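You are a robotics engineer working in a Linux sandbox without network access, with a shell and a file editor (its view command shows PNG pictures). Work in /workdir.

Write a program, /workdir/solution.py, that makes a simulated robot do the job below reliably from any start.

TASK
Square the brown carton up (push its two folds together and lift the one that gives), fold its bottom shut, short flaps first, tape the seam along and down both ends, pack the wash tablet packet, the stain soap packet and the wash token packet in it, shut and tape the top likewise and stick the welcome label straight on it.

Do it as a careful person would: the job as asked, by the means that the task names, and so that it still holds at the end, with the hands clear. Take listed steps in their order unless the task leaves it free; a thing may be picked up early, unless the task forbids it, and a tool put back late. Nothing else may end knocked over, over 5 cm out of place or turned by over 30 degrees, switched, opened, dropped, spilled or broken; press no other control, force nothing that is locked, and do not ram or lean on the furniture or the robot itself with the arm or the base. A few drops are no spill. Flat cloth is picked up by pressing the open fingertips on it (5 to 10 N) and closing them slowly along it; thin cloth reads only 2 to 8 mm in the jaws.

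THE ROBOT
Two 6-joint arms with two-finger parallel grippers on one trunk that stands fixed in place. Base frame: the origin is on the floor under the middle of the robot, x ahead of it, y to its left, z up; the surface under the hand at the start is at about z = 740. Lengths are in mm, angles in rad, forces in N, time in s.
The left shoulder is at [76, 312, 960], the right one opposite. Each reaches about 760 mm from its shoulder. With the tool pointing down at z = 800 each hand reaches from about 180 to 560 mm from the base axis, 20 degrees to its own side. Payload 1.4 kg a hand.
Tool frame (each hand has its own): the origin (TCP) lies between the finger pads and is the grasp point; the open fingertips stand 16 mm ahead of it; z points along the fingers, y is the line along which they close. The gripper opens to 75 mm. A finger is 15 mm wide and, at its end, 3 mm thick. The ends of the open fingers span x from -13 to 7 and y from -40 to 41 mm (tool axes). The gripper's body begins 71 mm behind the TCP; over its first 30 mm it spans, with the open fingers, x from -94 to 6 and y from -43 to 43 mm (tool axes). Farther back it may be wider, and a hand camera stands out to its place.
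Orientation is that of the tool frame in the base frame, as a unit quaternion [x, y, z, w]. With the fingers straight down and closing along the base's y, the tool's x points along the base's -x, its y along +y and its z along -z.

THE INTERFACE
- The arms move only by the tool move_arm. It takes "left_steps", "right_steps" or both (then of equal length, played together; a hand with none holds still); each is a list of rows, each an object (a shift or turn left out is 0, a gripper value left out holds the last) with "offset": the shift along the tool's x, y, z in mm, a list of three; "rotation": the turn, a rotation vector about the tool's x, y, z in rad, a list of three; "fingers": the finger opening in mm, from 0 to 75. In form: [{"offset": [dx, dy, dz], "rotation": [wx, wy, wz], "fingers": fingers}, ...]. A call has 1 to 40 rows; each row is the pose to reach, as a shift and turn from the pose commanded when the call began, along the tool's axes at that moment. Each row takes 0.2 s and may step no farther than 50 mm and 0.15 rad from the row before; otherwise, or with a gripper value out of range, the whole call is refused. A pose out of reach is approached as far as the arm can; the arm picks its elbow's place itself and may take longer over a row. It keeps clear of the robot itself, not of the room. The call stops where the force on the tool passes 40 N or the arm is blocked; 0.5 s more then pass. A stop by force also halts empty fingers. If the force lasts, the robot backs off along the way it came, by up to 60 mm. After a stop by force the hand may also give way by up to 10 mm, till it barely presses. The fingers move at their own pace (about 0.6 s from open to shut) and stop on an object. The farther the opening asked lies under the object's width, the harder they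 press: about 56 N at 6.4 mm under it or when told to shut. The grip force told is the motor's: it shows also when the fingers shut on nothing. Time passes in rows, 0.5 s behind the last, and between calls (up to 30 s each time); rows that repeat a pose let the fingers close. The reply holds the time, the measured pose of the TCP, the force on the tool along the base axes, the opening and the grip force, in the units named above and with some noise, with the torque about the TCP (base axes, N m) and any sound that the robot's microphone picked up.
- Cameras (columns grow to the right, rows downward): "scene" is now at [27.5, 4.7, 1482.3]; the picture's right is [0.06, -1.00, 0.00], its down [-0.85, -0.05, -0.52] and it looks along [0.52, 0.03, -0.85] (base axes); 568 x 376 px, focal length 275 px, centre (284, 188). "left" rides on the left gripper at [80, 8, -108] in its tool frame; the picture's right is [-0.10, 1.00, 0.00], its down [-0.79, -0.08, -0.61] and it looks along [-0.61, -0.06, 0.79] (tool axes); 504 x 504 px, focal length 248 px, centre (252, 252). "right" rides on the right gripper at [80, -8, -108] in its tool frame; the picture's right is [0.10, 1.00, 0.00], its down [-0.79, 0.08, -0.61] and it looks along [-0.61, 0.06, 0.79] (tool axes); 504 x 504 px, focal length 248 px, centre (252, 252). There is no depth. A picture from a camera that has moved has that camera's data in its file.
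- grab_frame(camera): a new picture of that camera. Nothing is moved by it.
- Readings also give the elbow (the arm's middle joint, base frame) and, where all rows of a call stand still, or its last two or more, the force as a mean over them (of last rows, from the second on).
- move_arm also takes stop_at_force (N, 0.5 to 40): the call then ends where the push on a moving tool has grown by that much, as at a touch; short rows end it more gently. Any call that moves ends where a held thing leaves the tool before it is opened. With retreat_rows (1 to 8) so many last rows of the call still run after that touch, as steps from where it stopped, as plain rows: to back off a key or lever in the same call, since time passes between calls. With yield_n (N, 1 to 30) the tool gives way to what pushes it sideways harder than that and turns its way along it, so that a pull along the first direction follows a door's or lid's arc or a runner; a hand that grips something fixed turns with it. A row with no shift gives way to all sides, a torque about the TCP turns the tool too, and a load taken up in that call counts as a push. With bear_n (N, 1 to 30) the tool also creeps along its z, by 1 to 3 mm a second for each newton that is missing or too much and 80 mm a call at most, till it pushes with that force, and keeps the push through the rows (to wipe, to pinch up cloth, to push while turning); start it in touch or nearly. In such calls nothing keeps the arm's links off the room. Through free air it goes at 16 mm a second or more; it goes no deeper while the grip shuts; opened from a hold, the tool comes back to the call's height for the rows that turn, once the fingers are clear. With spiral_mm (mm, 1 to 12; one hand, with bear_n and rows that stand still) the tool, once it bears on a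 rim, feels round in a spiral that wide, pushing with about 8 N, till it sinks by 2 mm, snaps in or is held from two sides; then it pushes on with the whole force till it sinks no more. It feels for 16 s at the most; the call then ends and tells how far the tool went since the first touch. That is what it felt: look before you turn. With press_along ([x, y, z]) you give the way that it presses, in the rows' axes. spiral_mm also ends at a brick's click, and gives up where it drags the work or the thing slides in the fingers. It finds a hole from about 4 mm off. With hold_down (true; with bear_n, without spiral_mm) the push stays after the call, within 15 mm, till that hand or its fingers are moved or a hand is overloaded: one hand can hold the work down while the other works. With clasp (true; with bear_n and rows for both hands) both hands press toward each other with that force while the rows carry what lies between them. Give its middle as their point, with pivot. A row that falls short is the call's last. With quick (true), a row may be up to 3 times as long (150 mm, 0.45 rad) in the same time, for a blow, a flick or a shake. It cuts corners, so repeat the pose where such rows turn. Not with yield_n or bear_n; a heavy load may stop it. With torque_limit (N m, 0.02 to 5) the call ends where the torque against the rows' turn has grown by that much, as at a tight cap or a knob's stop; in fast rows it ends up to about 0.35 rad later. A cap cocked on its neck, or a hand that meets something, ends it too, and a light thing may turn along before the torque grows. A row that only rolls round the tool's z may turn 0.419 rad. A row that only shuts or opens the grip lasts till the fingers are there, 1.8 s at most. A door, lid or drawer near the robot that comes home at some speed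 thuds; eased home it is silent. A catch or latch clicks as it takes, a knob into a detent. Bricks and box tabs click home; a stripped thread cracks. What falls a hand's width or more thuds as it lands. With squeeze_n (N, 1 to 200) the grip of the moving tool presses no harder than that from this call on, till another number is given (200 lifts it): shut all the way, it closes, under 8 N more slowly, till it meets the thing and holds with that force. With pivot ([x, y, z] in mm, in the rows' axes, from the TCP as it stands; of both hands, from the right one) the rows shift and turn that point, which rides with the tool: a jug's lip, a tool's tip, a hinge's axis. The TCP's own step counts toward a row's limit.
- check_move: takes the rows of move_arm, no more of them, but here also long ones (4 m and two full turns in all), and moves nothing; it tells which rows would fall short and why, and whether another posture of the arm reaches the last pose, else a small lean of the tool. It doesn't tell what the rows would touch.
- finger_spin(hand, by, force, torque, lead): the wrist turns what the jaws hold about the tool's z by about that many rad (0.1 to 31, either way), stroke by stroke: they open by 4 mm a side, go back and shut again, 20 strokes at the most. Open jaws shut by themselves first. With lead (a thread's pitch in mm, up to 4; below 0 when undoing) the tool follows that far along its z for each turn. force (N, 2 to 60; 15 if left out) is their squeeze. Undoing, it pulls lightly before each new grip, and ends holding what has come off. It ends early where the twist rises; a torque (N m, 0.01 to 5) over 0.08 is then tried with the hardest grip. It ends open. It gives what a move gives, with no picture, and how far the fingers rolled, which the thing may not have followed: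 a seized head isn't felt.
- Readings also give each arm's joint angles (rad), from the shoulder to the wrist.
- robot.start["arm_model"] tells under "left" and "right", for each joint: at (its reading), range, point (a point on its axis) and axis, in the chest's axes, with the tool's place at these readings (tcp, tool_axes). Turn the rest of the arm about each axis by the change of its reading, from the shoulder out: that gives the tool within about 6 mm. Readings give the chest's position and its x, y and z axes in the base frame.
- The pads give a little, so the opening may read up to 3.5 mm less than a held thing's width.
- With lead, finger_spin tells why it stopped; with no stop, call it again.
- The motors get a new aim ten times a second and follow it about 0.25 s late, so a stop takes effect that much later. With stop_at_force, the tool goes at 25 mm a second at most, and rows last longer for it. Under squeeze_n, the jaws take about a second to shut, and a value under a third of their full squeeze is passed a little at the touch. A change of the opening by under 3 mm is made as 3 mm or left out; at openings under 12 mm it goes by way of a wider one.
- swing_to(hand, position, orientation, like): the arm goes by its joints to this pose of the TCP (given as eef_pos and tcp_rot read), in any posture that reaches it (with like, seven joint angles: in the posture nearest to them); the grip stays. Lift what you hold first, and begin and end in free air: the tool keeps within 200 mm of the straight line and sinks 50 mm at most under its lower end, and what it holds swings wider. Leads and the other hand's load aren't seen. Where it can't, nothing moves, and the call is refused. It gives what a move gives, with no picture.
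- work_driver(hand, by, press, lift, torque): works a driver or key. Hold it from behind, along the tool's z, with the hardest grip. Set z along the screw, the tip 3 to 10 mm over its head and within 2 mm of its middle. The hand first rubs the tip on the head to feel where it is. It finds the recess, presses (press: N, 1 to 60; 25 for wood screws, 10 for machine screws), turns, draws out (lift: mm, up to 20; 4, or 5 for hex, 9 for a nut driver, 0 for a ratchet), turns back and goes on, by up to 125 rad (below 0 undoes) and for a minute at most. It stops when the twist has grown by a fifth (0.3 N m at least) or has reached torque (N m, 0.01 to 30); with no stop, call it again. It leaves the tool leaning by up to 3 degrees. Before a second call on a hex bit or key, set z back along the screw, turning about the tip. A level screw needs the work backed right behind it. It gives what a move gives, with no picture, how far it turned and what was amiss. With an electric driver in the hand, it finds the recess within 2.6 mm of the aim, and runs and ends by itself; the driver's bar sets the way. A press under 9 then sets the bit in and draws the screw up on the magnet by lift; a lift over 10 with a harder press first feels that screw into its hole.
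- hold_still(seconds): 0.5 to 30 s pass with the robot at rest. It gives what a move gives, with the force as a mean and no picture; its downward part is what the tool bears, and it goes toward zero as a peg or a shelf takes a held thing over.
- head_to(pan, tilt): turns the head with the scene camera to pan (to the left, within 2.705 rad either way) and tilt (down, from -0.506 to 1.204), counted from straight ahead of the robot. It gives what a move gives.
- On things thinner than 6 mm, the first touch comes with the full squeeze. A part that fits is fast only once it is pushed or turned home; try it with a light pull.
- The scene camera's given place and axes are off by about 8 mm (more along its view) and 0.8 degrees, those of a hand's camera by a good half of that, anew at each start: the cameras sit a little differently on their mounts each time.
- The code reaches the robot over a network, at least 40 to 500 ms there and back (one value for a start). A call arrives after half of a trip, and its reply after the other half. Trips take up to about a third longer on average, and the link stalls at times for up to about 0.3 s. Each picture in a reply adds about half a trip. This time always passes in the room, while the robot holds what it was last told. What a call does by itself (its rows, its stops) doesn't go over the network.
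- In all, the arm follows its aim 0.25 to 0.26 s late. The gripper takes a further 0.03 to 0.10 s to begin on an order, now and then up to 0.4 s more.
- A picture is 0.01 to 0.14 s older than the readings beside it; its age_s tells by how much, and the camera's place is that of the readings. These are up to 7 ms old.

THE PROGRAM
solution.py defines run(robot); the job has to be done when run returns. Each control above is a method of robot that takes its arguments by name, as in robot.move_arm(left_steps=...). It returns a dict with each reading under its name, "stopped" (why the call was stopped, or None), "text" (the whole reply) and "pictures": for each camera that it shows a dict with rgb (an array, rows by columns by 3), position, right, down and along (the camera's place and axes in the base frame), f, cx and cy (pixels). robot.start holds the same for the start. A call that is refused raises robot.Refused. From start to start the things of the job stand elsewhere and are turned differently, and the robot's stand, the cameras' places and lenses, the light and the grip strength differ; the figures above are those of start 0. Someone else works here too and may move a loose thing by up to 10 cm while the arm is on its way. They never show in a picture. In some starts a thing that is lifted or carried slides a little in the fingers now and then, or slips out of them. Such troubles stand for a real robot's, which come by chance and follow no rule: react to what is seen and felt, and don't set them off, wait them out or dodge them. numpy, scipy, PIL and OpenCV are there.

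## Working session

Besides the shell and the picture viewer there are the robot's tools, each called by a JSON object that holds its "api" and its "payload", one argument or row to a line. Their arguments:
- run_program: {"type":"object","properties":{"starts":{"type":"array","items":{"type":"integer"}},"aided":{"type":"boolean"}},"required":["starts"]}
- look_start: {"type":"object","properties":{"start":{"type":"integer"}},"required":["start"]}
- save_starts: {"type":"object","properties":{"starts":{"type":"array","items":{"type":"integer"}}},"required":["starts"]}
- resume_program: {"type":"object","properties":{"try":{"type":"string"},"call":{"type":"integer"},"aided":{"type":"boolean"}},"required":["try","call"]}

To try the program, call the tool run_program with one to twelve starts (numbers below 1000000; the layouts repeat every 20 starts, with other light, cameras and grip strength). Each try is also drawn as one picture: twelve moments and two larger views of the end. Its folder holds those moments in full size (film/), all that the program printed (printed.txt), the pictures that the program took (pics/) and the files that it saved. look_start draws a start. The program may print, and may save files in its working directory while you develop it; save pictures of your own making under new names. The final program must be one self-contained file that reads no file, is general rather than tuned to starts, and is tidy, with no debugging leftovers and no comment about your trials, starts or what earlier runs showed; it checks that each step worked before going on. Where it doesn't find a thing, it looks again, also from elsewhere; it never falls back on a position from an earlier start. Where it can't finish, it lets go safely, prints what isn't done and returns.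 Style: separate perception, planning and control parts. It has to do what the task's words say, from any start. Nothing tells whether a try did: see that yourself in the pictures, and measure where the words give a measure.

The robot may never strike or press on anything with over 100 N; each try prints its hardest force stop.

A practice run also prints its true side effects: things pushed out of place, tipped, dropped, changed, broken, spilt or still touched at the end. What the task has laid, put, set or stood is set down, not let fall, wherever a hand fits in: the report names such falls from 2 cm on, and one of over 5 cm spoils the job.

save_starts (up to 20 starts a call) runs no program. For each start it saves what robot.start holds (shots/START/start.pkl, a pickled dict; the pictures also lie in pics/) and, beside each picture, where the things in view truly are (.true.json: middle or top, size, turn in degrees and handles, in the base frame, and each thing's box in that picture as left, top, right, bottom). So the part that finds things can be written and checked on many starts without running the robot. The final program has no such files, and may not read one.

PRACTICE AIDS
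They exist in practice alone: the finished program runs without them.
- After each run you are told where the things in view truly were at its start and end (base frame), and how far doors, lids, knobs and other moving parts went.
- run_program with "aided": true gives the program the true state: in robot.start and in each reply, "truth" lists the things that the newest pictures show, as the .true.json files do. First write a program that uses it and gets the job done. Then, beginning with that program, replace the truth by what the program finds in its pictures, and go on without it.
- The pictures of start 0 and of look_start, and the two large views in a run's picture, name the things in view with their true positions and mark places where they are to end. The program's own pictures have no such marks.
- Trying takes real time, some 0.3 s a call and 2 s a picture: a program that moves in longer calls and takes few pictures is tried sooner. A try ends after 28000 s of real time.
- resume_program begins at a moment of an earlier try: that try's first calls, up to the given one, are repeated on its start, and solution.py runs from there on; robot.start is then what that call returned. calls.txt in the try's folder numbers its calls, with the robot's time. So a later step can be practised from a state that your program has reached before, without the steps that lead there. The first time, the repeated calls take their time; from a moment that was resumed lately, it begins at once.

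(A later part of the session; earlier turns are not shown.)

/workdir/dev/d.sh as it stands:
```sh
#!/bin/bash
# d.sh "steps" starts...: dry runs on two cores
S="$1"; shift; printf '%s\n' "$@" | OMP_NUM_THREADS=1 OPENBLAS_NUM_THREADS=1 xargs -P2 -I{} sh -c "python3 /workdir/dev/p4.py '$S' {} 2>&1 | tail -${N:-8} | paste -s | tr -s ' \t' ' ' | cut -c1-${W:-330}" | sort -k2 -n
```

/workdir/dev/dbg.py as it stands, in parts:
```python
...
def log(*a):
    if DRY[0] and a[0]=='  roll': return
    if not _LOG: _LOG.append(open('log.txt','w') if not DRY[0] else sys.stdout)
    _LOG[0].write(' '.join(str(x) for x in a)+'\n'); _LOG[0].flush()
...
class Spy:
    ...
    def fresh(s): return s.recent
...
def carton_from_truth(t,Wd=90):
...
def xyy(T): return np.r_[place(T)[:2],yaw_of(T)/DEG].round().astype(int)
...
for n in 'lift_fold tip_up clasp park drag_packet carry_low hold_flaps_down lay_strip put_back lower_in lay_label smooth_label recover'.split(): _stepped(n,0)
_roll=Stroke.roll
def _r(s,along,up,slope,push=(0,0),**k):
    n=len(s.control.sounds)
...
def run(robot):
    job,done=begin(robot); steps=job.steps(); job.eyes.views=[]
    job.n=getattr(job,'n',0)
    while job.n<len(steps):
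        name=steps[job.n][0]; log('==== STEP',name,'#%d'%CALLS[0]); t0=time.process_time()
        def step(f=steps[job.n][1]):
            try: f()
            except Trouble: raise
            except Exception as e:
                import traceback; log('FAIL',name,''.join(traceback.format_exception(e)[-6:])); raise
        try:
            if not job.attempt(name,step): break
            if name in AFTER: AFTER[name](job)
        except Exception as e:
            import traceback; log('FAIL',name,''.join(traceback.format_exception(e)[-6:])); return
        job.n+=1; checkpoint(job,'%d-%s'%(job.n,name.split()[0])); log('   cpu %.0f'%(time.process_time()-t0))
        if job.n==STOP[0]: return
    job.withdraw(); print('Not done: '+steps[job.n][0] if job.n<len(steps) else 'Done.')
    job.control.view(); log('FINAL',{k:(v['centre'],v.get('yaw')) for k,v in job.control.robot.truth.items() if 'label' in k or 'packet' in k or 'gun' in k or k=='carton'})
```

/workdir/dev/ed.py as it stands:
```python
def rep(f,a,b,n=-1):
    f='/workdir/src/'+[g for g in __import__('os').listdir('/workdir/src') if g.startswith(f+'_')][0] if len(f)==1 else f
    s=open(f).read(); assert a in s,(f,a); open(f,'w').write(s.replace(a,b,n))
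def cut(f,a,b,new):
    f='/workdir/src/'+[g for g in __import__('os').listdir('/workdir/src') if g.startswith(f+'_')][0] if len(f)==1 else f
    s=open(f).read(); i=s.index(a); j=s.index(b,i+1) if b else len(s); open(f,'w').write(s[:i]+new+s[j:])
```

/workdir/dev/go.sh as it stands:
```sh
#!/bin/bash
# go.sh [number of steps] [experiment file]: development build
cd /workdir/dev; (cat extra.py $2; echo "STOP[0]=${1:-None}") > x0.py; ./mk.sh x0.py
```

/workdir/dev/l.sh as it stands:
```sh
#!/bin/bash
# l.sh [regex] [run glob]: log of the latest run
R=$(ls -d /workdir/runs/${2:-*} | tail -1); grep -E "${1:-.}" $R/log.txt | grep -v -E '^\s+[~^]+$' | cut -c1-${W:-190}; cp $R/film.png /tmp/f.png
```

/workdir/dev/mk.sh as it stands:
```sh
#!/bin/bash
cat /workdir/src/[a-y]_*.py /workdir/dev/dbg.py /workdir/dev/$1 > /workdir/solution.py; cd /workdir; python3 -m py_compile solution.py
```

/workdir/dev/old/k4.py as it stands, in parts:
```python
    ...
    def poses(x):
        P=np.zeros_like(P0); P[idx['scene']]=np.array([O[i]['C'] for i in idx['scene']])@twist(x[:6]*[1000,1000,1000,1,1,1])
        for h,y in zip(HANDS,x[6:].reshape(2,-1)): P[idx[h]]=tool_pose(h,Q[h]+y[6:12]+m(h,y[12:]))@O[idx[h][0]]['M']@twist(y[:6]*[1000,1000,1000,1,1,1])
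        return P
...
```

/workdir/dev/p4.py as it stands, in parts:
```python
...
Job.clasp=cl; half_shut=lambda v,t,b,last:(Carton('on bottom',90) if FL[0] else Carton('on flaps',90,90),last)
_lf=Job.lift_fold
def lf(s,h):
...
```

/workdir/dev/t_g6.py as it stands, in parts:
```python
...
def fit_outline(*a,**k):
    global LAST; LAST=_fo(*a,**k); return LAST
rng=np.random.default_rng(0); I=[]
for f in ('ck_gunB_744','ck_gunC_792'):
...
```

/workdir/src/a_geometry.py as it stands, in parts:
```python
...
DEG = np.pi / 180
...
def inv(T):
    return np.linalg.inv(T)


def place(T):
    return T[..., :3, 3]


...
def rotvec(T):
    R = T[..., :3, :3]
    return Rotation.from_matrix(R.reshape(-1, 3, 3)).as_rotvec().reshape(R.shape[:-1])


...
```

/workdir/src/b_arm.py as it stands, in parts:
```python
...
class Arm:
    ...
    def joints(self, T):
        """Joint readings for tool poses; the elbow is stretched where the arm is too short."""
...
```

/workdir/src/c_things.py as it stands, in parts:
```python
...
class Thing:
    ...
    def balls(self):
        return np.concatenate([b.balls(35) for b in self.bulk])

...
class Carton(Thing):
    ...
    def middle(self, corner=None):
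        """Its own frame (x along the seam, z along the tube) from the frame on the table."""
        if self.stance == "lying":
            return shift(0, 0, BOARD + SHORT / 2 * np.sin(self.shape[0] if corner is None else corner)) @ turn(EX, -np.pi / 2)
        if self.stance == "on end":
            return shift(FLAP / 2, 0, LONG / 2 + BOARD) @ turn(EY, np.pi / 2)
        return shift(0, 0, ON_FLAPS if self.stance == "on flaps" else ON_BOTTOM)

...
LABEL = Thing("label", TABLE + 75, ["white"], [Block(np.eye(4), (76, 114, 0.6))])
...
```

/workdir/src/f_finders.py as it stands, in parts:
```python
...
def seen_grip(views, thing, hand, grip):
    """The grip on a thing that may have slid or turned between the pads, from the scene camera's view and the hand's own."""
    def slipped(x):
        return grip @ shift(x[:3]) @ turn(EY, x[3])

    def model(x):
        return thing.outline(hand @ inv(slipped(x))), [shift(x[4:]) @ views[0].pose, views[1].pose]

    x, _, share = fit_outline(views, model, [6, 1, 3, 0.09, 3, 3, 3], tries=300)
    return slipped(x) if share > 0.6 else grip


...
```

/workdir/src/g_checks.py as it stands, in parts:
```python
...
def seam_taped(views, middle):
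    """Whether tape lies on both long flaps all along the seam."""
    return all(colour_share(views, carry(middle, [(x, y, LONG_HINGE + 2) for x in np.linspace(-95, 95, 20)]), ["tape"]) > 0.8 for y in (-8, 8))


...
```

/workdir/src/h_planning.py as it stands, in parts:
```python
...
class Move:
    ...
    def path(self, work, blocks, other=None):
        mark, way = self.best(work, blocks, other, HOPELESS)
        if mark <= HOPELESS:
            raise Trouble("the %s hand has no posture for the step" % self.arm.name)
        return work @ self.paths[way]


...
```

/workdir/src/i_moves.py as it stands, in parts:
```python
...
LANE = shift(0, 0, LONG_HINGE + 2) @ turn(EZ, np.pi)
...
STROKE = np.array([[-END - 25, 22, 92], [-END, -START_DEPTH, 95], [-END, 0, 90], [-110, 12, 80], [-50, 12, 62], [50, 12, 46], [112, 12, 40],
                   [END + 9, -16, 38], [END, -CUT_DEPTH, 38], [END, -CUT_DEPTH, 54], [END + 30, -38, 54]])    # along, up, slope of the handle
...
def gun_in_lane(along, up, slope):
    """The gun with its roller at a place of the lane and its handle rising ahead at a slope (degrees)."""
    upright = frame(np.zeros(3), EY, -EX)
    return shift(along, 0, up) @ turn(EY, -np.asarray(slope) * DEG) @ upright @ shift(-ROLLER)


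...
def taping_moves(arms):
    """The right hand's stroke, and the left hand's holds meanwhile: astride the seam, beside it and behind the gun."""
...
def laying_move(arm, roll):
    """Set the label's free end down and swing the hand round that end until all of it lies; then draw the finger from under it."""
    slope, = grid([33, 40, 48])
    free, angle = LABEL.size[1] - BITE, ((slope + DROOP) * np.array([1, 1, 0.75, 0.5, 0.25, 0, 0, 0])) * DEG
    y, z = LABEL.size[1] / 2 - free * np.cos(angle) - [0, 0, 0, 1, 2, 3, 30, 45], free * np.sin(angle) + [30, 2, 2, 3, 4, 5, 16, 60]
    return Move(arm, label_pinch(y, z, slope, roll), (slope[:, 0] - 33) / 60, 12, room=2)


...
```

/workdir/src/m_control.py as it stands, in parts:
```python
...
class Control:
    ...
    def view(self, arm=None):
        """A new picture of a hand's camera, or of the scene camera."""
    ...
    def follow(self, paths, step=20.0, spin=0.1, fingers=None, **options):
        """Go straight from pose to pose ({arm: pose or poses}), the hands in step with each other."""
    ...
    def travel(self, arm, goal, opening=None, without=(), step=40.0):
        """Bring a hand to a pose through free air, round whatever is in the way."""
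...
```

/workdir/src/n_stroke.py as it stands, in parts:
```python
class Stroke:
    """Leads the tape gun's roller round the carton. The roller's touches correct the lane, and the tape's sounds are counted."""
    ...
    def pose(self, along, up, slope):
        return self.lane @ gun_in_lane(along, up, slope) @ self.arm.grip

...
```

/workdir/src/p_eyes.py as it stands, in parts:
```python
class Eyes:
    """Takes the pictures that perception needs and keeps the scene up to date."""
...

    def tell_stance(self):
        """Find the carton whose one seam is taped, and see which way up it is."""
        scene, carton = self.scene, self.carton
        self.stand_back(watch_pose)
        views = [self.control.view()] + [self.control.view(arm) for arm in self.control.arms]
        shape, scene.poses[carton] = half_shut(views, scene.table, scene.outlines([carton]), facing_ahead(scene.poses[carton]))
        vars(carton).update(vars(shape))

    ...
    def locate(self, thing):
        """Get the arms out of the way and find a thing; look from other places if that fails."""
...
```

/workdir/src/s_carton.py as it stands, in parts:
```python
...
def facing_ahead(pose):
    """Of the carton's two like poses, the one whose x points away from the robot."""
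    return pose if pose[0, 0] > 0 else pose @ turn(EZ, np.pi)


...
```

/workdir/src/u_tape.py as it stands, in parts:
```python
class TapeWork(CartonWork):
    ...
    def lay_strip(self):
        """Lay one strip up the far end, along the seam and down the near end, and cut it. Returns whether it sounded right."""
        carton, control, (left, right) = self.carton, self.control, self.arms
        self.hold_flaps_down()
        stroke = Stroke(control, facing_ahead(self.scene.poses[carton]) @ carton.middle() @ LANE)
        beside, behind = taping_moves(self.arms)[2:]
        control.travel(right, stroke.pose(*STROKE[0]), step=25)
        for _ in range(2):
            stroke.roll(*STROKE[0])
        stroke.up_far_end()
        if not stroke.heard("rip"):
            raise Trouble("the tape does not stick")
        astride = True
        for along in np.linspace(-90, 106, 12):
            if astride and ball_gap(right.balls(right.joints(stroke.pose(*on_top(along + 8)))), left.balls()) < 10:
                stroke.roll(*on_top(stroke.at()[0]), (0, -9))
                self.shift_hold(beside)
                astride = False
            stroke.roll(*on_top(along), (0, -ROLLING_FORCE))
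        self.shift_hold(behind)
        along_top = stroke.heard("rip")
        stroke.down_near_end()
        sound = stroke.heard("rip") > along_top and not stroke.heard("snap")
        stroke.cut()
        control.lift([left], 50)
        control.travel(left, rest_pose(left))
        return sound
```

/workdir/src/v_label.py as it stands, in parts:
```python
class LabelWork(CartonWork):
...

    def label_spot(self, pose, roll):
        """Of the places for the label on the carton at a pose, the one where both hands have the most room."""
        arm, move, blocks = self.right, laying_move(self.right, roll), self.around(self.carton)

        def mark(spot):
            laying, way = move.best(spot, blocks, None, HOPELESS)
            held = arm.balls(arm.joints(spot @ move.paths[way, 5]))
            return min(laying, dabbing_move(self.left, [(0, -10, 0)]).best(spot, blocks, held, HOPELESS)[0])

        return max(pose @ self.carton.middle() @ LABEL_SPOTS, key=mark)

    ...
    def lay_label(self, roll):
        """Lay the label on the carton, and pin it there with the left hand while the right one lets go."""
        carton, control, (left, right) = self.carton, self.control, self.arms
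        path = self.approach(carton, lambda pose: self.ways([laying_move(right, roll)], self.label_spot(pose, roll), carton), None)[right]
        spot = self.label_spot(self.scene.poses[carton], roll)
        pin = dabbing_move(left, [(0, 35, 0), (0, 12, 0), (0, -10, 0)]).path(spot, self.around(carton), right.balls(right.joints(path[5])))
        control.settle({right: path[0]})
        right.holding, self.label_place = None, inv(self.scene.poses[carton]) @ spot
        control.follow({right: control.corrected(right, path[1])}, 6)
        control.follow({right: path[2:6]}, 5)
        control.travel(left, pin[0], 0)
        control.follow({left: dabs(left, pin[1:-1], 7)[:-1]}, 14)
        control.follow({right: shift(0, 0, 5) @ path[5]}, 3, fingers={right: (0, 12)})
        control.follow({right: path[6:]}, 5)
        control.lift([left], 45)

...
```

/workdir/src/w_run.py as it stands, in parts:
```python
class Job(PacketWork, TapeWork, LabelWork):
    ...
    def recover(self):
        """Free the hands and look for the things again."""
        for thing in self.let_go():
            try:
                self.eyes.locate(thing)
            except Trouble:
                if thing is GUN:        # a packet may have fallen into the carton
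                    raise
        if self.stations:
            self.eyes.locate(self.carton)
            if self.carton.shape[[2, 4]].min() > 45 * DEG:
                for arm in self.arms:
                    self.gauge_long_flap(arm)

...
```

```bash
cd /workdir/dev; sed -i 's/^rng=np.random/import base; base.fit_outline=fit_outline\nrng=np.random/' t_g6.py; python3 t_g6.py | tail -18
```

```text
ck_gunB_744 (0, 0, 0) -> [-4.3 -1.5 -1.3] -3.2 share 0.85 tilt 87.4 roller [558.7  32.  866.8] [1.8 1.7 1.9]
ck_gunB_744 (0, 0, 7) -> [-4.2 -1.6  0.3] -2.0 share 0.85 tilt 88.7 roller [559.4  34.5 866.7] [ 1.4 -0.4  1.3]
ck_gunB_744 (0, 0, -7) -> [-4.4 -1.4 -1.9] -3.7 share 0.84 tilt 86.9 roller [558.4  31.1 866.8] [1.9 2.5 2. ]
ck_gunB_744 (0, 0, 12) -> [0. 0. 0.] 12.0 share 0.57 tilt 102.6 roller [576.4  76.3 873.6] [ 0.4 -0.4  0.4]
ck_gunB_744 (10, 0, 0) -> [-4.2 -1.5 -1. ] -2.9 share 0.85 tilt 87.7 roller [558.9  32.6 866.8] [1.7 1.3 1.8]
ck_gunB_744 (-10, 0, 0) -> [-4.4 -1.5 -1.3] -3.2 share 0.85 tilt 87.4 roller [558.7  31.9 866.8] [1.8 1.7 1.8]
ck_gunB_744 (0, 5, 0) -> [-4.3 -1.7  1.3] -1.3 share 0.82 tilt 89.3 roller [559.8  35.6 866.5] [ 1.1 -1.6  0.9]
ck_gunB_744 (0, -5, 0) -> [-4.4 -1.4 -2.2] -3.9 share 0.85 tilt 86.7 roller [558.3  30.8 866.9] [1.9 2.9 2.1]
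ck_gunB_744 (8, 4, -5) -> [ 8. -0.  4.] -5.0 share 0.38 tilt 85.6 roller [557.   21.8 880. ] [-2.1 -0.3 -2.8]
ck_gunC_792 (0, 0, 0) -> [-4.5 -2.   0. ] -2.1 share 0.80 tilt 87.6 roller [276.8 127.9 802.1] [ 0.3 -2.2 -0.2]
ck_gunC_792 (0, 0, 7) -> [-4.5 -2.1  0.7] -1.6 share 0.82 tilt 87.9 roller [277.  128.7 801.9] [ 0.3 -2.4 -0.5]
ck_gunC_792 (0, 0, -7) -> [-4.4 -2.  -0.9] -2.7 share 0.80 tilt 87.1 roller [276.4 127.  802.3] [ 0.9 -2.4 -0.5]
ck_gunC_792 (0, 0, 12) -> [-4.5 -2.1  1.1] -1.4 share 0.82 tilt 88.1 roller [277.2 129.1 801.9] [ 0.3 -2.5 -0.6]
ck_gunC_792 (10, 0, 0) -> [-4.3 -2.1  0.5] -1.6 share 0.81 tilt 87.9 roller [277.  128.9 802.1] [ 0.4 -2.2 -0.4]
ck_gunC_792 (-10, 0, 0) -> [-4.6 -2.   0.4] -1.9 share 0.81 tilt 87.7 roller [276.9 128.1 801.9] [ 0.4 -2.3 -0.3]
ck_gunC_792 (0, 5, 0) -> [-4.7 -2.2  2.3] -0.7 share 0.82 tilt 88.7 roller [277.7 130.  801.5] [ 0.1 -3.3 -1.1]
ck_gunC_792 (0, -5, 0) -> [-4.4 -1.8 -2.1] -3.5 share 0.80 tilt 86.4 roller [275.9 125.6 802.5] [ 1.2 -1.8 -0.2]
ck_gunC_792 (8, 4, -5) -> [ 8. -0.  4.] -5.0 share 0.52 tilt 85.1 roller [266.9 118.4 814.7] [ 0.3 -2.9  0. ]
```

```bash
cd /workdir/dev; python3 - <<'E'
from ed import *
rep('f','''    x, _, share = fit_outline(views, model, [6, 1, 3, 0.09, 3, 3, 3], tries=300)
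    return slipped(x) if share > 0.6 else grip
''','''    fits = [fit_outline(views, model, [7, 1, 2, 0.1, 3, 3, 3], tilt * DEG * np.eye(7)[3], tries=150) for tilt in (0, -9, 9)]
    x, _, share = max(fits, key=lambda fit: fit[2])
    return slipped(x) if share > 0.65 else grip
''')
rep('p','''    def tell_stance(self):''','''    def gauge_grip(self, arm):
        """See how the thing in a hand sits between its pads now."""
        thing, arm.holding = arm.holding, None      # so that it is not taken to hide itself
        views = [self.control.view(), self.control.view(arm)]
        arm.holding, arm.grip = thing, seen_grip(views, thing, arm.pose(), arm.grip)

    def tell_stance(self):''')
rep('u','''        stroke = Stroke(control, facing_ahead(self.scene.poses[carton]) @ carton.middle() @ LANE)
        beside, behind = taping_moves(self.arms)[2:]
        control.travel(right, stroke.pose(*STROKE[0]), step=25)
        for _ in range(2):
''','''        lane = facing_ahead(self.scene.poses[carton]) @ carton.middle() @ LANE
        beside, behind = taping_moves(self.arms)[2:]
        control.travel(right, lane @ gun_in_lane(*STROKE[0]) @ right.grip, step=25)
        self.eyes.gauge_grip(right)
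        stroke = Stroke(control, lane)
        for _ in range(2):
''')
E
sed -i 's/for d in \[.*\]:/for d in [(0,0,0),(0,0,7),(0,0,12),(0,0,-12),(14,0,0),(0,5,0),(8,4,-5),(-8,-4,5)]:/' t_g6.py; python3 t_g6.py | tail -16 | cut -c1-110;  W=200 ./l.sh "." | sed -n '/STEP lay_label/,/STEP recover/p' | grep -v "box\|SEE"
```

```text
ck_gunB_744 (0, 0, 0) -> [-4.3 -1.5 -0.7] -2.7 share 0.84 tilt 87.9 roller [559.   33.  866.8] [1.6 0.9 1.7]
ck_gunB_744 (0, 0, 7) -> [-4.2 -1.7  0.4] -1.9 share 0.48 tilt 88.7 roller [559.4  34.5 866.7] [2.4 0.8 2.6]
ck_gunB_744 (0, 0, 12) -> [-4.2 -1.7  0.7] -1.7 share 0.63 tilt 88.9 roller [559.6  34.9 866.7] [-1.3  1.2 -1.
ck_gunB_744 (0, 0, -12) -> [-4.5 -1.4 -1.9] -3.8 share 0.84 tilt 86.9 roller [558.4  30.9 866.8] [1.9 2.5 2. ]
ck_gunB_744 (14, 0, 0) -> [-4.2 -1.5 -0.7] -2.7 share 0.84 tilt 87.9 roller [559.   33.  866.8] [1.6 1.1 1.7]
ck_gunB_744 (0, 5, 0) -> [-4.3 -1.7  2.6] -0.5 share 0.80 tilt 90.2 roller [560.2  36.9 866.4] [ 1.  -2.9  0.6
ck_gunB_744 (8, 4, -5) -> [-4.2 -1.7  1.1] -1.5 share 0.80 tilt 89.2 roller [559.7  35.3 866.6] [ 1.2 -1.3  1.
ck_gunB_744 (-8, -4, 5) -> [-4.4 -1.4 -2.3] -4.0 share 0.42 tilt 86.7 roller [558.3  30.6 866.9] [ 0.5 -1.8  0
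ck_gunC_792 (0, 0, 0) -> [-4.4 -2.1  0.4] -1.7 share 0.80 tilt 87.8 roller [277.  128.5 802. ] [ 0.3 -2.1 -0.2
ck_gunC_792 (0, 0, 7) -> [-4.5 -2.1  0.7] -1.6 share 0.80 tilt 87.9 roller [277.1 128.8 802. ] [ 0.3 -2.3 -0.4
ck_gunC_792 (0, 0, 12) -> [-4.5 -2.1  0.9] -1.5 share 0.59 tilt 88.0 roller [277.2 128.9 801.9] [4.4 0.  2.5]
ck_gunC_792 (0, 0, -12) -> [-4.5 -1.9 -1.2] -3.0 share 0.80 tilt 86.8 roller [276.2 126.3 802.3] [ 1.1 -1.9 -0
ck_gunC_792 (14, 0, 0) -> [-4.3 -2.  -0.1] -2.0 share 0.80 tilt 87.6 roller [276.8 128.2 802.2] [ 0.4 -2.  -0.
ck_gunC_792 (0, 5, 0) -> [-4.8 -2.2  2.7] -0.5 share 0.79 tilt 88.8 roller [277.8 130.2 801.4] [-0.1 -3.6 -1.3
ck_gunC_792 (8, 4, -5) -> [-4.6 -2.1  1.4] -1.3 share 0.82 tilt 88.2 roller [277.3 129.1 801.7] [ 0.3 -2.7 -0.
ck_gunC_792 (-8, -4, 5) -> [-4.7 -1.8 -3. ] -4.4 share 0.40 tilt 85.6 roller [275.3 123.6 802.4] [ 0.7 -0.5  0
STEP lay_label 
   #847 t1326 l [ 392  428 1103] lag [-1  0 -3] F [-2  0 -4] w 0.0 m0.53
   #848 t1331 r [403  62 951] lag [ 2 -1  3] F [-2 -5 -2] w 0.3 m0.12
   #851 t1333 r [400  57 942] lag [ 2 -1 -1] F [-2 -2  0] w 0.3 m0.15
   #852 t1334 r [399  60 954] lag [ 2 -1  6] F [1 1 0] w 0.3 m0.13
   #853 t1335 r [398  59 946] lag [ 1 -1  5] F [-1 -4  0] w 0.3 m0.14
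   #854 t1337 r [400  61 920] lag [2 1 6] F [0 0 1] w 0.3 m0.18
   #855 t1340 r [371  72 858] lag [4 1 8] F [ 0 -1  1] w 0.3 m0.22
   #856 t1344 l [441  42 893] lag [ 0 -2  2] F [-5  4 -2] w 0.0 m0.28
   #857 t1350 l [396  64 842] lag [ 5 -7 16] F [3 0 7] w 0.0 m0.30
   #858 t1351 r [371  71 857] lag [3 0 2] F [-1 -1 -1] w 12.4 m0.21
   #859 t1354 r [338  82 881] lag [ 10  -4 -25] F [ 1  1 -1] w 12.4 m0.16
   HALT right hand out of reach, approached as far as the arm can: row 12 (row 12: the arm would meet the other arm; short by 5.0 mm and 0.0 rad) gap 11
RAISE a move ended early: right hand out of reach, approached as far as the arm can: row 12 (row 12: the arm would meet the other arm; short by 5.0 mm and 0.0 rad) follow:1709 < lay_label:2650 < stick
PRINT Trouble (stick the label on): a move ended early: right hand out of reach, approached as far as the arm can: row 12 (row 12: the arm would meet the other arm; short by 5.0 mm and 0.0 rad).
STEP recover
```

```bash
cd /workdir/dev; python3 - <<'E'
from ed import *
rep('i','''np.array([1, 1, 0.75, 0.5, 0.25, 0, 0, 0])) * DEG
    y, z = LABEL.size[1] / 2 - free * np.cos(angle) - [0, 0, 0, 1, 2, 3, 30, 45], free * np.sin(angle) + [30, 2, 2, 3, 4, 5, 16, 60]''',
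'''np.array([1, 1, 0.75, 0.5, 0.25, 0, 0])) * DEG
    y, z = LABEL.size[1] / 2 - free * np.cos(angle) - [0, 0, 0, 1, 2, 3, 36], free * np.sin(angle) + [30, 2, 2, 3, 4, 5, 18]''')
rep('v','''            held = arm.balls(arm.joints(spot @ move.paths[way, 5]))
''','''            held = self.letting_go(spot @ move.paths[way])
''')
rep('v','right.balls(right.joints(path[5])))','self.letting_go(path))')
rep('v','''    def label_spot(self, pose, roll):''','''    def letting_go(self, path):
        """The room that the right hand needs at the end of its path with the label."""
        return np.concatenate(self.right.balls(self.right.joints(path[5:]))) + [0, 0, 0, 10]

    def label_spot(self, pose, roll):''')
rep('v','control.follow({right: path[6:]}, 5)','control.follow({right: path[6]}, 5)')
rep('w','''            self.eyes.locate(self.carton)
            if self.carton.shape[[2, 4]].min() > 45 * DEG:''','''            pose = self.eyes.locate(self.carton)
            if self.carton.shape[[2, 4]].min() > 45 * DEG and not seam_taped(self.eyes.views, pose @ self.carton.middle()):''')
E
sed -i 's/^_lf=Job.lift_fold/seen_grip=lambda v,t,h,g:g\n_lf=Job.lift_fold/' p4.py
python3 - <<'E'
s=open('/workdir/dev/dbg.py').read()
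s=s.replace("_roll=Stroke.roll\n","""_gg=Eyes.gauge_grip
def _g(s,arm):
    g=arm.grip; _gg(s,arm); e=inv(g)@arm.grip
    if not DRY[0]: log('GRIP',place(e),'%.1f'%(rotvec(e)[1]/DEG),'tilt %.1f'%(np.arccos((arm.pose()@inv(arm.grip))[2,2])/DEG),'true',s.control.robot.recent.get('red tape gun',{}).get('tilt'))
Eyes.gauge_grip=_g
_ts=Eyes.tell_stance
def _t2(s):
    _ts(s)
    if not DRY[0]:
        T=carton_from_truth(s.control.robot.fresh())[0]; log('STANCE',s.carton.stance,xyy(s.scene.poses[s.carton]),T is not None and (place(T),T[2,2].round(2)))
Eyes.tell_stance=_t2
_roll=Stroke.roll
""")
open('/workdir/dev/dbg.py','w').write(s)
E
./go.sh; N=4 W=400 ./d.sh 20 17 10
```

```text
 == 10 [540 320 81] [440 380 103] [360 320 60] gun [ 501 -535 -4] [ 470 -550 41] calls 446
== 17 make room 15s [460 520 90] [360 380 93] [500 400 150] gun [ 594 -373 -17] [ 495 -400 -107] calls 437
```

{"api": "run_program", "payload": {
  "starts": [18,19,21,22],
  "aided": true
}}

```text
start 18: the program ran to its end; ended at 91 s after 53 calls; force stops 0; side effects: none; picture: runs/098_start18/film.png
truly, at the start (base frame, mm): brown carton middle [416.0, 54.0, 742.0], turned -64.0 degrees; wash tablet packet middle [472.0, 404.0, 758.0], turned 29.0 degrees; brown carton inside top [376.0, 35.0, 818.0], turned -64.0 degrees; stain soap packet middle [348.0, 387.0, 755.0], turned -90.0 degrees; wash token packet middle [355.0, 242.0, 755.0], turned 94.0 degrees; welcome label middle [584.0, -263.0, 815.0], turned -73.0 degrees; brown carton left bottom flap middle [324.0, 49.0, 748.0], turned to 0.0 degrees (shut 90.0, open 0.0); brown carton front bottom flap middle [336.0, 15.0, 742.0], turned to 0.0 degrees (shut 90.0, open 0.0); brown carton left wall middle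 [401.0, 86.0, 748.0], turned to 2.0 degrees (shut 90.0, open 0.0); brown carton back bottom flap middle [402.0, -119.0, 751.0], turned to 0.0 degrees (shut 90.0, open 0.0); brown carton back wall middle [481.0, -81.0, 751.0], turned to 178.0 degrees (shut 90.0, open 0.0); brown carton left top flap middle [477.0, 123.0, 748.0], turned to 0.0 degrees (shut 90.0, open 0.0); brown carton front top flap middle [496.0, 93.0, 742.0], turned to 0.0 degrees (shut 90.0, open 0.0); brown carton back top flap middle [561.0, -42.0, 751.0], turned to 0.0 degrees (shut 90.0, open 0.0)
truly, at the end (base frame, mm): brown carton middle [416.0, 54.0, 742.0], turned -64.0 degrees; wash tablet packet middle [472.0, 404.0, 758.0], turned 29.0 degrees; brown carton inside top [376.0, 35.0, 818.0], turned -64.0 degrees; stain soap packet middle [348.0, 387.0, 755.0], turned -90.0 degrees; wash token packet middle [355.0, 242.0, 755.0], turned 94.0 degrees; welcome label middle [584.0, -263.0, 815.0], turned -73.0 degrees; red tape gun middle [522.0, -475.0, 769.0], turned -26.0 degrees; label feeder middle [608.0, -255.0, 777.0], turned -73.0 degrees
truly, parts that move: brown carton left bottom flap turns from 90 (shut) to 0 (open) degrees: 0 at the start, 0 to 0 on the way, 0 at the end; brown carton front bottom flap turns from 90 (shut) to 0 (open) degrees: 0 at the start, 0 to 0 on the way, 0 at the end; brown carton left wall turns from 90 (shut) to 0 (open) degrees: 2 at the start, 2 to 2 on the way, 2 at the end; brown carton back bottom flap turns from 90 (shut) to 0 (open) degrees: 0 at the start, 0 to 0 on the way, 0 at the end; brown carton back wall turns from 90 (shut) to 0 (open) degrees: 178 at the start, 178 to 178 on the way, 178 at the end; brown carton left top flap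 turns from 90 (shut) to 0 (open) degrees: 0 at the start, 0 to 0 on the way, 0 at the end; brown carton front top flap turns from 90 (shut) to 0 (open) degrees: 0 at the start, 0 to 0 on the way, 0 at the end; brown carton back top flap turns from 90 (shut) to 0 (open) degrees: 0 at the start, 0 to 0 on the way, 0 at the end
Trouble (find the things): the leaflet is not to be found.
Trouble (find the things): a move was refused: 75.1 is not a number from 0 to 75.
Trouble (find the things): a move was refused: 75.1 is not a number from 0 to 75.
Trouble (find the things): a move was refused: 75.1 is not a number from 0 to 75.
Trouble (clear the hands): a move was refused: 75.1 is not a number from 0 to 75.
Not done: find the things

start 19: the program ran to its end; ended at 739 s after 406 calls; force stops 0; side effects: none; picture: runs/098_start19/film.png
truly, at the start (base frame, mm): brown carton middle [286.0, 103.0, 742.0], turned -73.0 degrees; wash tablet packet middle [508.0, 314.0, 758.0], turned -95.0 degrees; brown carton inside top [243.0, 90.0, 818.0], turned -73.0 degrees; stain soap packet middle [339.0, 452.0, 755.0], turned 150.0 degrees; wash token packet middle [400.0, 327.0, 755.0], turned -4.0 degrees; welcome label middle [490.0, -211.0, 815.0], turned -100.0 degrees; brown carton back wall middle [330.0, -40.0, 751.0], turned to 178.0 degrees (shut 90.0, open 0.0); brown carton back bottom flap middle [246.0, -66.0, 751.0], turned to 0.0 degrees (shut 90.0, open 0.0); brown carton front bottom flap middle [201.0, 77.0, 742.0], turned to 0.0 degrees (shut 90.0, open 0.0); brown carton left wall middle [276.0, 137.0, 748.0], turned to 2.0 degrees (shut 90.0, open 0.0); brown carton left bottom flap middle [194.0, 112.0, 748.0], turned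 to 0.0 degrees (shut 90.0, open 0.0); brown carton back top flap middle [415.0, -13.0, 751.0], turned to 0.0 degrees (shut 90.0, open 0.0); brown carton front top flap middle [371.0, 130.0, 742.0], turned to 0.0 degrees (shut 90.0, open 0.0); brown carton left top flap middle [357.0, 162.0, 748.0], turned to 0.0 degrees (shut 90.0, open 0.0); label feeder middle [515.0, -216.0, 777.0], turned -100.0 degrees; leaflet middle [684.0, 102.0, 873.0], turned -88.0 degrees
truly, at the end (base frame, mm): brown carton middle [334.0, -55.0, 866.0], turned -4.0 degrees; wash tablet packet middle [508.0, 314.0, 758.0], turned -95.0 degrees; brown carton inside top [339.0, 22.0, 911.0], turned -4.0 degrees; stain soap packet middle [339.0, 452.0, 755.0], turned 150.0 degrees; wash token packet middle [436.0, 399.0, 755.0], turned -5.0 degrees; welcome label middle [490.0, -211.0, 815.0], turned -100.0 degrees; red tape gun middle [362.0, -397.0, 769.0], turned 43.0 degrees; brown carton back wall middle [351.0, 98.0, 866.0], turned to 92.6 degrees (shut 90.0, open 0.0); brown carton back bottom flap middle [349.0, 60.0, 917.0], turned to 90.3 degrees (shut 90.0, open 0.0); label feeder middle [515.0, -216.0, 777.0], turned -100.0 degrees
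truly, parts that move: brown carton back wall turns from 90 (shut) to 0 (open) degrees: 178 at the start, 45 to 178 on the way, 92.6 at the end; brown carton back bottom flap turns from 90 (shut) to 0 (open) degrees: 0 at the start, -3.7 to 90.4 on the way, 90.3 at the end; brown carton front bottom flap turns from 90 (shut) to 0 (open) degrees: 0 at the start, 0 to 90.4 on the way, 90.3 at the end; brown carton left wall turns from 90 (shut) to 0 (open) degrees: 2 at the start, 2 to 135 on the way, 87.4 at the end; brown carton left bottom flap turns from 90 (shut) to 0 (open) degrees: 0 at the start, 0 to 166.1 on the way, 92.8 at the end; brown carton back top flap turns from 90 (shut) to 0 (open) degrees: 0 at the start, -2.6 to 3.2 on the way, 1.2 at the end; brown carton front top flap turns from 90 (shut) to 0 (open) degrees: 0 at the start, -2.2 to 4 on the way, 0.6 at the end; brown carton left top flap turns from 90 (shut) to 0 (open) degrees: 0 at the start, 0 to 3.7 on the way, 1.2 at the end
Trouble (turn the carton over): the left hand has no posture for the step.
Trouble (turn the carton over): the left hand has no posture for the step.
Trouble (turn the carton over): the left hand has no posture for the step.
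Trouble (turn the carton over): the left hand has no posture for the step.
Not done: turn the carton over

start 21: the program ran to its end; ended at 707 s after 449 calls; force stops 0; side effects: none; picture: runs/098_start21/film.png
truly, at the start (base frame, mm): brown carton middle [287.0, 55.0, 742.0], turned -76.0 degrees; wash tablet packet middle [471.0, 342.0, 758.0], turned 126.0 degrees; brown carton inside top [244.0, 44.0, 818.0], turned -76.0 degrees; stain soap packet middle [250.0, 331.0, 755.0], turned -26.0 degrees; wash token packet middle [440.0, 140.0, 755.0], turned 70.0 degrees; welcome label middle [464.0, -340.0, 815.0], turned -85.0 degrees; brown carton back wall middle [324.0, -90.0, 751.0], turned to 178.0 degrees (shut 90.0, open 0.0); brown carton back top flap middle [410.0, -68.0, 751.0], turned to 0.0 degrees (shut 90.0, open 0.0); brown carton back bottom flap middle [238.0, -112.0, 751.0], turned to 0.0 degrees (shut 90.0, open 0.0); brown carton left top flap middle [360.0, 110.0, 748.0], turned to 0.0 degrees (shut 90.0, open 0.0); brown carton front top flap middle [373.0, 77.0, 742.0], turned to 0.0 degrees (shut 90.0, open 0.0); brown carton front bottom flap middle [201.0, 33.0, 742.0], turned to 0.0 degrees (shut 90.0, open 0.0); brown carton left wall middle [278.0, 89.0, 748.0], turned to 2.0 degrees (shut 90.0, open 0.0); brown carton left bottom flap middle [196.0, 68.0, 748.0], turned to 0.0 degrees (shut 90.0, open 0.0); label feeder middle [490.0, -338.0, 777.0], turned -85.0 degrees; leaflet middle [664.0, 40.0, 873.0], turned -94.0 degrees
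truly, at the end (base frame, mm): brown carton middle [335.0, -72.0, 866.0], turned -4.0 degrees; wash tablet packet middle [478.0, 361.0, 758.0], turned 125.0 degrees; brown carton inside top [341.0, 5.0, 911.0], turned -4.0 degrees; stain soap packet middle [261.0, 359.0, 755.0], turned -25.0 degrees; wash token packet middle [357.0, 343.0, 755.0], turned 70.0 degrees; welcome label middle [464.0, -340.0, 815.0], turned -85.0 degrees; label feeder middle [490.0, -338.0, 777.0], turned -85.0 degrees; red tape gun middle [425.0, -543.0, 769.0], turned 38.0 degrees; brown carton back wall middle [353.0, 81.0, 866.0], turned to 92.6 degrees (shut 90.0, open 0.0); brown carton back bottom flap middle [351.0, 43.0, 917.0], turned to 90.3 degrees (shut 90.0, open 0.0); brown carton front bottom flap middle [338.0, -34.0, 917.0], turned to 90.3 degrees (shut 90.0, open 0.0)
truly, parts that move: brown carton back wall turns from 90 (shut) to 0 (open) degrees: 178 at the start, 47.4 to 178 on the way, 92.6 at the end; brown carton back top flap turns from 90 (shut) to 0 (open) degrees: 0 at the start, -2.3 to 3.4 on the way, 1 at the end; brown carton back bottom flap turns from 90 (shut) to 0 (open) degrees: 0 at the start, -3.7 to 90.4 on the way, 90.3 at the end; brown carton left top flap turns from 90 (shut) to 0 (open) degrees: 0 at the start, 0 to 5 on the way, 1.3 at the end; brown carton front top flap turns from 90 (shut) to 0 (open) degrees: 0 at the start, -2.3 to 3.9 on the way, 1.3 at the end; brown carton front bottom flap turns from 90 (shut) to 0 (open) degrees: 0 at the start, 0 to 90.4 on the way, 90.3 at the end; brown carton left wall turns from 90 (shut) to 0 (open) degrees: 2 at the start, 2 to 132.6 on the way, 87.4 at the end; brown carton left bottom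 flap turns from 90 (shut) to 0 (open) degrees: 0 at the start, -0.6 to 159.3 on the way, 92.2 at the end
Trouble (turn the carton over): the left hand has no posture for the step.
Trouble (turn the carton over): the left hand has no posture for the step.
Trouble (turn the carton over): the left hand has no posture for the step.
Trouble (turn the carton over): the left hand has no posture for the step.
Not done: turn the carton over

start 22: the program ran to its end; ended at 1627 s after 942 calls; force stops 0; side effects: none; picture: runs/098_start22/film.png
truly, at the start (base frame, mm): brown carton middle [334.0, 103.0, 742.0], turned -88.0 degrees; wash tablet packet middle [406.0, 318.0, 758.0], turned 73.0 degrees; brown carton inside top [289.0, 102.0, 818.0], turned -88.0 degrees; stain soap packet middle [351.0, 425.0, 755.0], turned -156.0 degrees; wash token packet middle [246.0, 266.0, 755.0], turned -65.0 degrees; welcome label middle [516.0, -228.0, 815.0], turned -92.0 degrees; brown carton back bottom flap middle [249.0, -49.0, 751.0], turned to 0.0 degrees (shut 90.0, open 0.0); brown carton back wall middle [338.0, -47.0, 751.0], turned to 178.0 degrees (shut 90.0, open 0.0); brown carton front bottom flap middle [245.0, 101.0, 742.0], turned to 0.0 degrees (shut 90.0, open 0.0); brown carton left bottom flap middle [248.0, 136.0, 748.0], turned to 0.0 degrees (shut 90.0, open 0.0); brown carton left wall middle [333.0, 138.0, 748.0], turned to 2.0 degrees (shut 90.0, open 0.0); brown carton back top flap middle [427.0, -44.0, 751.0], turned to 0.0 degrees (shut 90.0, open 0.0); brown carton front top flap middle [422.0, 106.0, 742.0], turned to 0.0 degrees (shut 90.0, open 0.0); brown carton left top flap middle [417.0, 141.0, 748.0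], turned to 0.0 degrees (shut 90.0, open 0.0); label feeder middle [542.0, -229.0, 777.0], turned -92.0 degrees; leaflet middle [645.0, 157.0, 873.0], turned -80.0 degrees
truly, at the end (base frame, mm): brown carton middle [371.0, -46.0, 792.0], turned 162.0 degrees; welcome label middle [382.0, -2.0, 845.0], turned -109.0 degrees; red tape gun middle [471.0, -410.0, 769.0], turned -3.0 degrees; label feeder middle [542.0, -229.0, 777.0], turned -92.0 degrees; brown carton back top flap middle [401.0, 65.0, 843.0], turned to 90.2 degrees (shut 90.0, open 0.0)
truly, parts that move: brown carton back bottom flap turns from 90 (shut) to 0 (open) degrees: 0 at the start, -2.5 to 90.4 on the way, 90 at the end; brown carton back wall turns from 90 (shut) to 0 (open) degrees: 178 at the start, 45 to 178 on the way, 92.6 at the end; brown carton front bottom flap turns from 90 (shut) to 0 (open) degrees: 0 at the start, -0.8 to 90.4 on the way, 90.1 at the end; brown carton left bottom flap turns from 90 (shut) to 0 (open) degrees: 0 at the start, -0.1 to 164.8 on the way, 89.7 at the end; brown carton left wall turns from 90 (shut) to 0 (open) degrees: 2 at the start, 2 to 135 on the way, 87.4 at the end; brown carton back top flap turns from 90 (shut) to 0 (open) degrees: 0 at the start, -2.5 to 90.3 on the way, 90.2 at the end; brown carton front top flap turns from 90 (shut) to 0 (open) degrees: 0 at the start, -2.2 to 90.3 on the way, 90.2 at the end; brown carton left top flap turns from 90 (shut) to 0 (open) degrees: 0 at the start, 0 to 165.8 on the way, 90.3 at the end
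Trouble (tape the bottom): a move ended early: left hand out of reach, approached as far as the arm can: row 8 (row 8: the arm would meet the other arm; short by 7.0 mm and 0.0 rad).
Trouble (tape the top): a move ended early: left hand out of reach, approached as far as the arm can: row 9 (row 9: the arm would meet the other arm; short by 11.0 mm and 0.0 rad).
Done.
```

```bash
cd /workdir/dev; for s in 18 19 21 22; do echo "--- $s"; W=200 ./l.sh "==== |RAISE|HALT .*reach|FAIL|GRIP|STANCE|LOST|cpu [0-9][0-9]|FINAL" 098_start$s | sed 's/==== STEP //' | cut -c1-170| awk '/^(find|make|square|stand|fold|tape|turn|pack|put|stick)/{printf "%s | ",$0;next}{print}' ; echo; done
```

```text
--- 18
find the things #0 | SEE #48 leaflet 0.00 LOST
SEE #48 leaflet 0.00 LOST
SEE #48 leaflet 0.00 LOST
SEE #48 leaflet 0.00 LOST
SEE #48 leaflet 0.00 LOST
SEE #48 leaflet 0.00 LOST
SEE #48 leaflet 0.00 LOST
SEE #48 leaflet 0.00 LOST
SEE #48 leaflet 0.00 LOST
SEE #48 leaflet 0.00 LOST
SEE #48 leaflet 0.00 LOST
SEE #48 leaflet 0.00 LOST
SEE #48 leaflet 0.00 LOST
SEE #48 leaflet 0.00 LOST
SEE #48 leaflet 0.00 LOST
SEE #48 leaflet 0.00 LOST
SEE #48 leaflet 0.00 LOST
SEE #48 leaflet 0.00 LOST
SEE #48 leaflet 0.00 LOST
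SEE #48 leaflet 0.00 LOST
SEE #48 leaflet 0.00 LOST
RAISE the leaflet is not to be found survey:1916 < step:2974 < attempt:2732 < run:2979 < <module>:74 < _run_code:88 < _run_module_as_main:203
RAISE a move was refused: 75.1 is not a number from 0 to 75 play:1701 < ease_off:1736 < let_go:2746 < recover:2756 < attempt:2729 < run:2979 < <module>:74 < _run_code:88 
RAISE a move was refused: 75.1 is not a number from 0 to 75 play:1701 < ease_off:1736 < let_go:2746 < recover:2756 < attempt:2729 < run:2979 < <module>:74 < _run_code:88 
RAISE a move was refused: 75.1 is not a number from 0 to 75 play:1701 < ease_off:1736 < let_go:2746 < recover:2756 < attempt:2729 < run:2979 < <module>:74 < _run_code:88 
RAISE a move was refused: 75.1 is not a number from 0 to 75 play:1701 < ease_off:1736 < let_go:2746 < withdraw:2772 < run:2985 < <module>:74 < _run_code:88 < _run_module_
FINAL {'carton': ([416.0, 54.0, 742.0], -64.0), 'wash tablet packet': ([472.0, 404.0, 758.0], 29.0), 'stain soap packet': ([348.0, 387.0, 755.0], -90.0), 'wash token pack

--- 19
find the things #0 |    cpu 12
make room #49 |    cpu 23
square the carton up #64 | stand the carton up #115 | fold the bottom shut #137 |    cpu 13
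tape the bottom #249 | GRIP [-1.4 -0.5  0.4] -2.7 tilt 87.8 true 90
   cpu 11
turn the carton over #356 | STANCE on flaps [387  26 -11] (array([402.9,  31. , 866.5]), np.float64(-1.0))
RAISE the left hand has no posture for the step path:1084 < ways:2012 < <lambda>:2216 < approach:2092 < clasp:2216 < turn_over:2293 < step:2974 < attempt:2732 < run:2979 
STANCE on flaps [328  17  -4] (array([342.5,  21.4, 866.4]), np.float64(-1.0))
RAISE the left hand has no posture for the step path:1084 < ways:2012 < <lambda>:2216 < approach:2092 < clasp:2216 < turn_over:2293 < step:2974 < attempt:2732 < run:2979 
STANCE on flaps [328  13  -4] (array([342.5,  21.4, 866.4]), np.float64(-1.0))
RAISE the left hand has no posture for the step path:1084 < ways:2012 < <lambda>:2216 < approach:2092 < clasp:2216 < turn_over:2293 < step:2974 < attempt:2732 < run:2979 
STANCE on flaps [329  14  -4] (array([342.5,  21.4, 866.4]), np.float64(-1.0))
RAISE the left hand has no posture for the step path:1084 < ways:2012 < <lambda>:2216 < approach:2092 < clasp:2216 < turn_over:2293 < step:2974 < attempt:2732 < run:2979 
FINAL {'carton': ([334.0, -55.0, 866.0], -4.0), 'wash tablet packet': ([508.0, 314.0, 758.0], -95.0), 'stain soap packet': ([339.0, 452.0, 755.0], 150.0), 'wash token pac

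--- 21
find the things #0 |    cpu 13
make room #49 |    cpu 19
square the carton up #93 | stand the carton up #144 | fold the bottom shut #165 |    cpu 13
tape the bottom #279 | GRIP [-3.1  0.5  0.7] -1.4 tilt 88.5 true 89
   cpu 10
turn the carton over #383 | STANCE on flaps [385  33 -18] (array([389.4,  37.1, 866.5]), np.float64(-1.0))
RAISE the left hand has no posture for the step path:1084 < ways:2012 < <lambda>:2216 < approach:2092 < clasp:2216 < turn_over:2293 < step:2974 < attempt:2732 < run:2979 
STANCE on flaps [343  -4  -5] (array([344.2,   4.5, 866.4]), np.float64(-1.0))
RAISE the left hand has no posture for the step path:1084 < ways:2012 < <lambda>:2216 < approach:2092 < clasp:2216 < turn_over:2293 < step:2974 < attempt:2732 < run:2979 
STANCE on flaps [343  -4  -5] (array([344.2,   4.5, 866.4]), np.float64(-1.0))
RAISE the left hand has no posture for the step path:1084 < ways:2012 < <lambda>:2216 < approach:2092 < clasp:2216 < turn_over:2293 < step:2974 < attempt:2732 < run:2979 
STANCE on flaps [342  -3  -4] (array([344.2,   4.5, 866.4]), np.float64(-1.0))
RAISE the left hand has no posture for the step path:1084 < ways:2012 < <lambda>:2216 < approach:2092 < clasp:2216 < turn_over:2293 < step:2974 < attempt:2732 < run:2979 
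FINAL {'carton': ([335.0, -72.0, 866.0], -4.0), 'wash tablet packet': ([478.0, 361.0, 758.0], 125.0), 'stain soap packet': ([261.0, 359.0, 755.0], -25.0), 'wash token pac

--- 22
find the things #0 |    cpu 12
make room #49 |    cpu 21
square the carton up #78 | stand the carton up #129 | fold the bottom shut #151 |    cpu 13
tape the bottom #261 | GRIP [-5.4  0.3  1.6] 2.2 tilt 92.4 true 95
   HALT left hand out of reach, approached as far as the arm can: row 8 (row 8: the arm would meet the other arm; short by 7.0 mm and 0.0 rad) gap -10
RAISE a move ended early: left hand out of reach, approached as far as the arm can: row 8 (row 8: the arm would meet the other arm; short by 7.0 mm and 0.0 rad) follow:17
   HALT left hand out of reach, approached as far as the arm can: row 3 (row 3: the arm would meet the other arm; short by 5.0 mm and 0.017 rad) gap -11
GRIP [-6.2  0.4 -0.5] -3.5 tilt 86.7 true 91
   cpu 19
turn the carton over #446 | STANCE on flaps [384  11 -17] (array([393.5,  10.7, 866.5]), np.float64(-1.0))
STANCE on bottom [341  -3  -1] (array([348.5,  -3. , 792.3]), np.float64(1.0))
   cpu 10
pack the wash tablet packet #501 | pack the stain soap packet #543 | pack the wash token packet #565 | fold the top shut #587 |    cpu 10
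tape the top #688 | GRIP [-6.7  0.3  1.8] 2.6 tilt 93.4 true 95
   HALT left hand out of reach, approached as far as the arm can: row 9 (row 9: the arm would meet the other arm; short by 11.0 mm and 0.0 rad) gap -4
RAISE a move ended early: left hand out of reach, approached as far as the arm can: row 9 (row 9: the arm would meet the other arm; short by 11.0 mm and 0.0 rad) follow:1
   HALT left hand out of reach, approached as far as the arm can: row 1 (row 1: the arm would meet the other arm; short by 9.0 mm and 0.035 rad) gap -4
   HALT left hand out of reach, approached as far as the arm can: row 1 (row 1: the arm would meet the other arm; short by 8.0 mm and 0.017 rad) gap -4
GRIP [-5.9  0.3  0.3] 2.7 tilt 93.2 true 96
   cpu 18
put the tape gun back #860 | stick the label on #875 | FINAL {'carton': ([371.0, -46.0, 792.0], 162.0), 'welcome label': ([382.0, -2.0, 845.0], -109.0), 'red tape gun': ([471.0, -410.0, 769.0], -3.0), 'label feeder': ([542.0,
```

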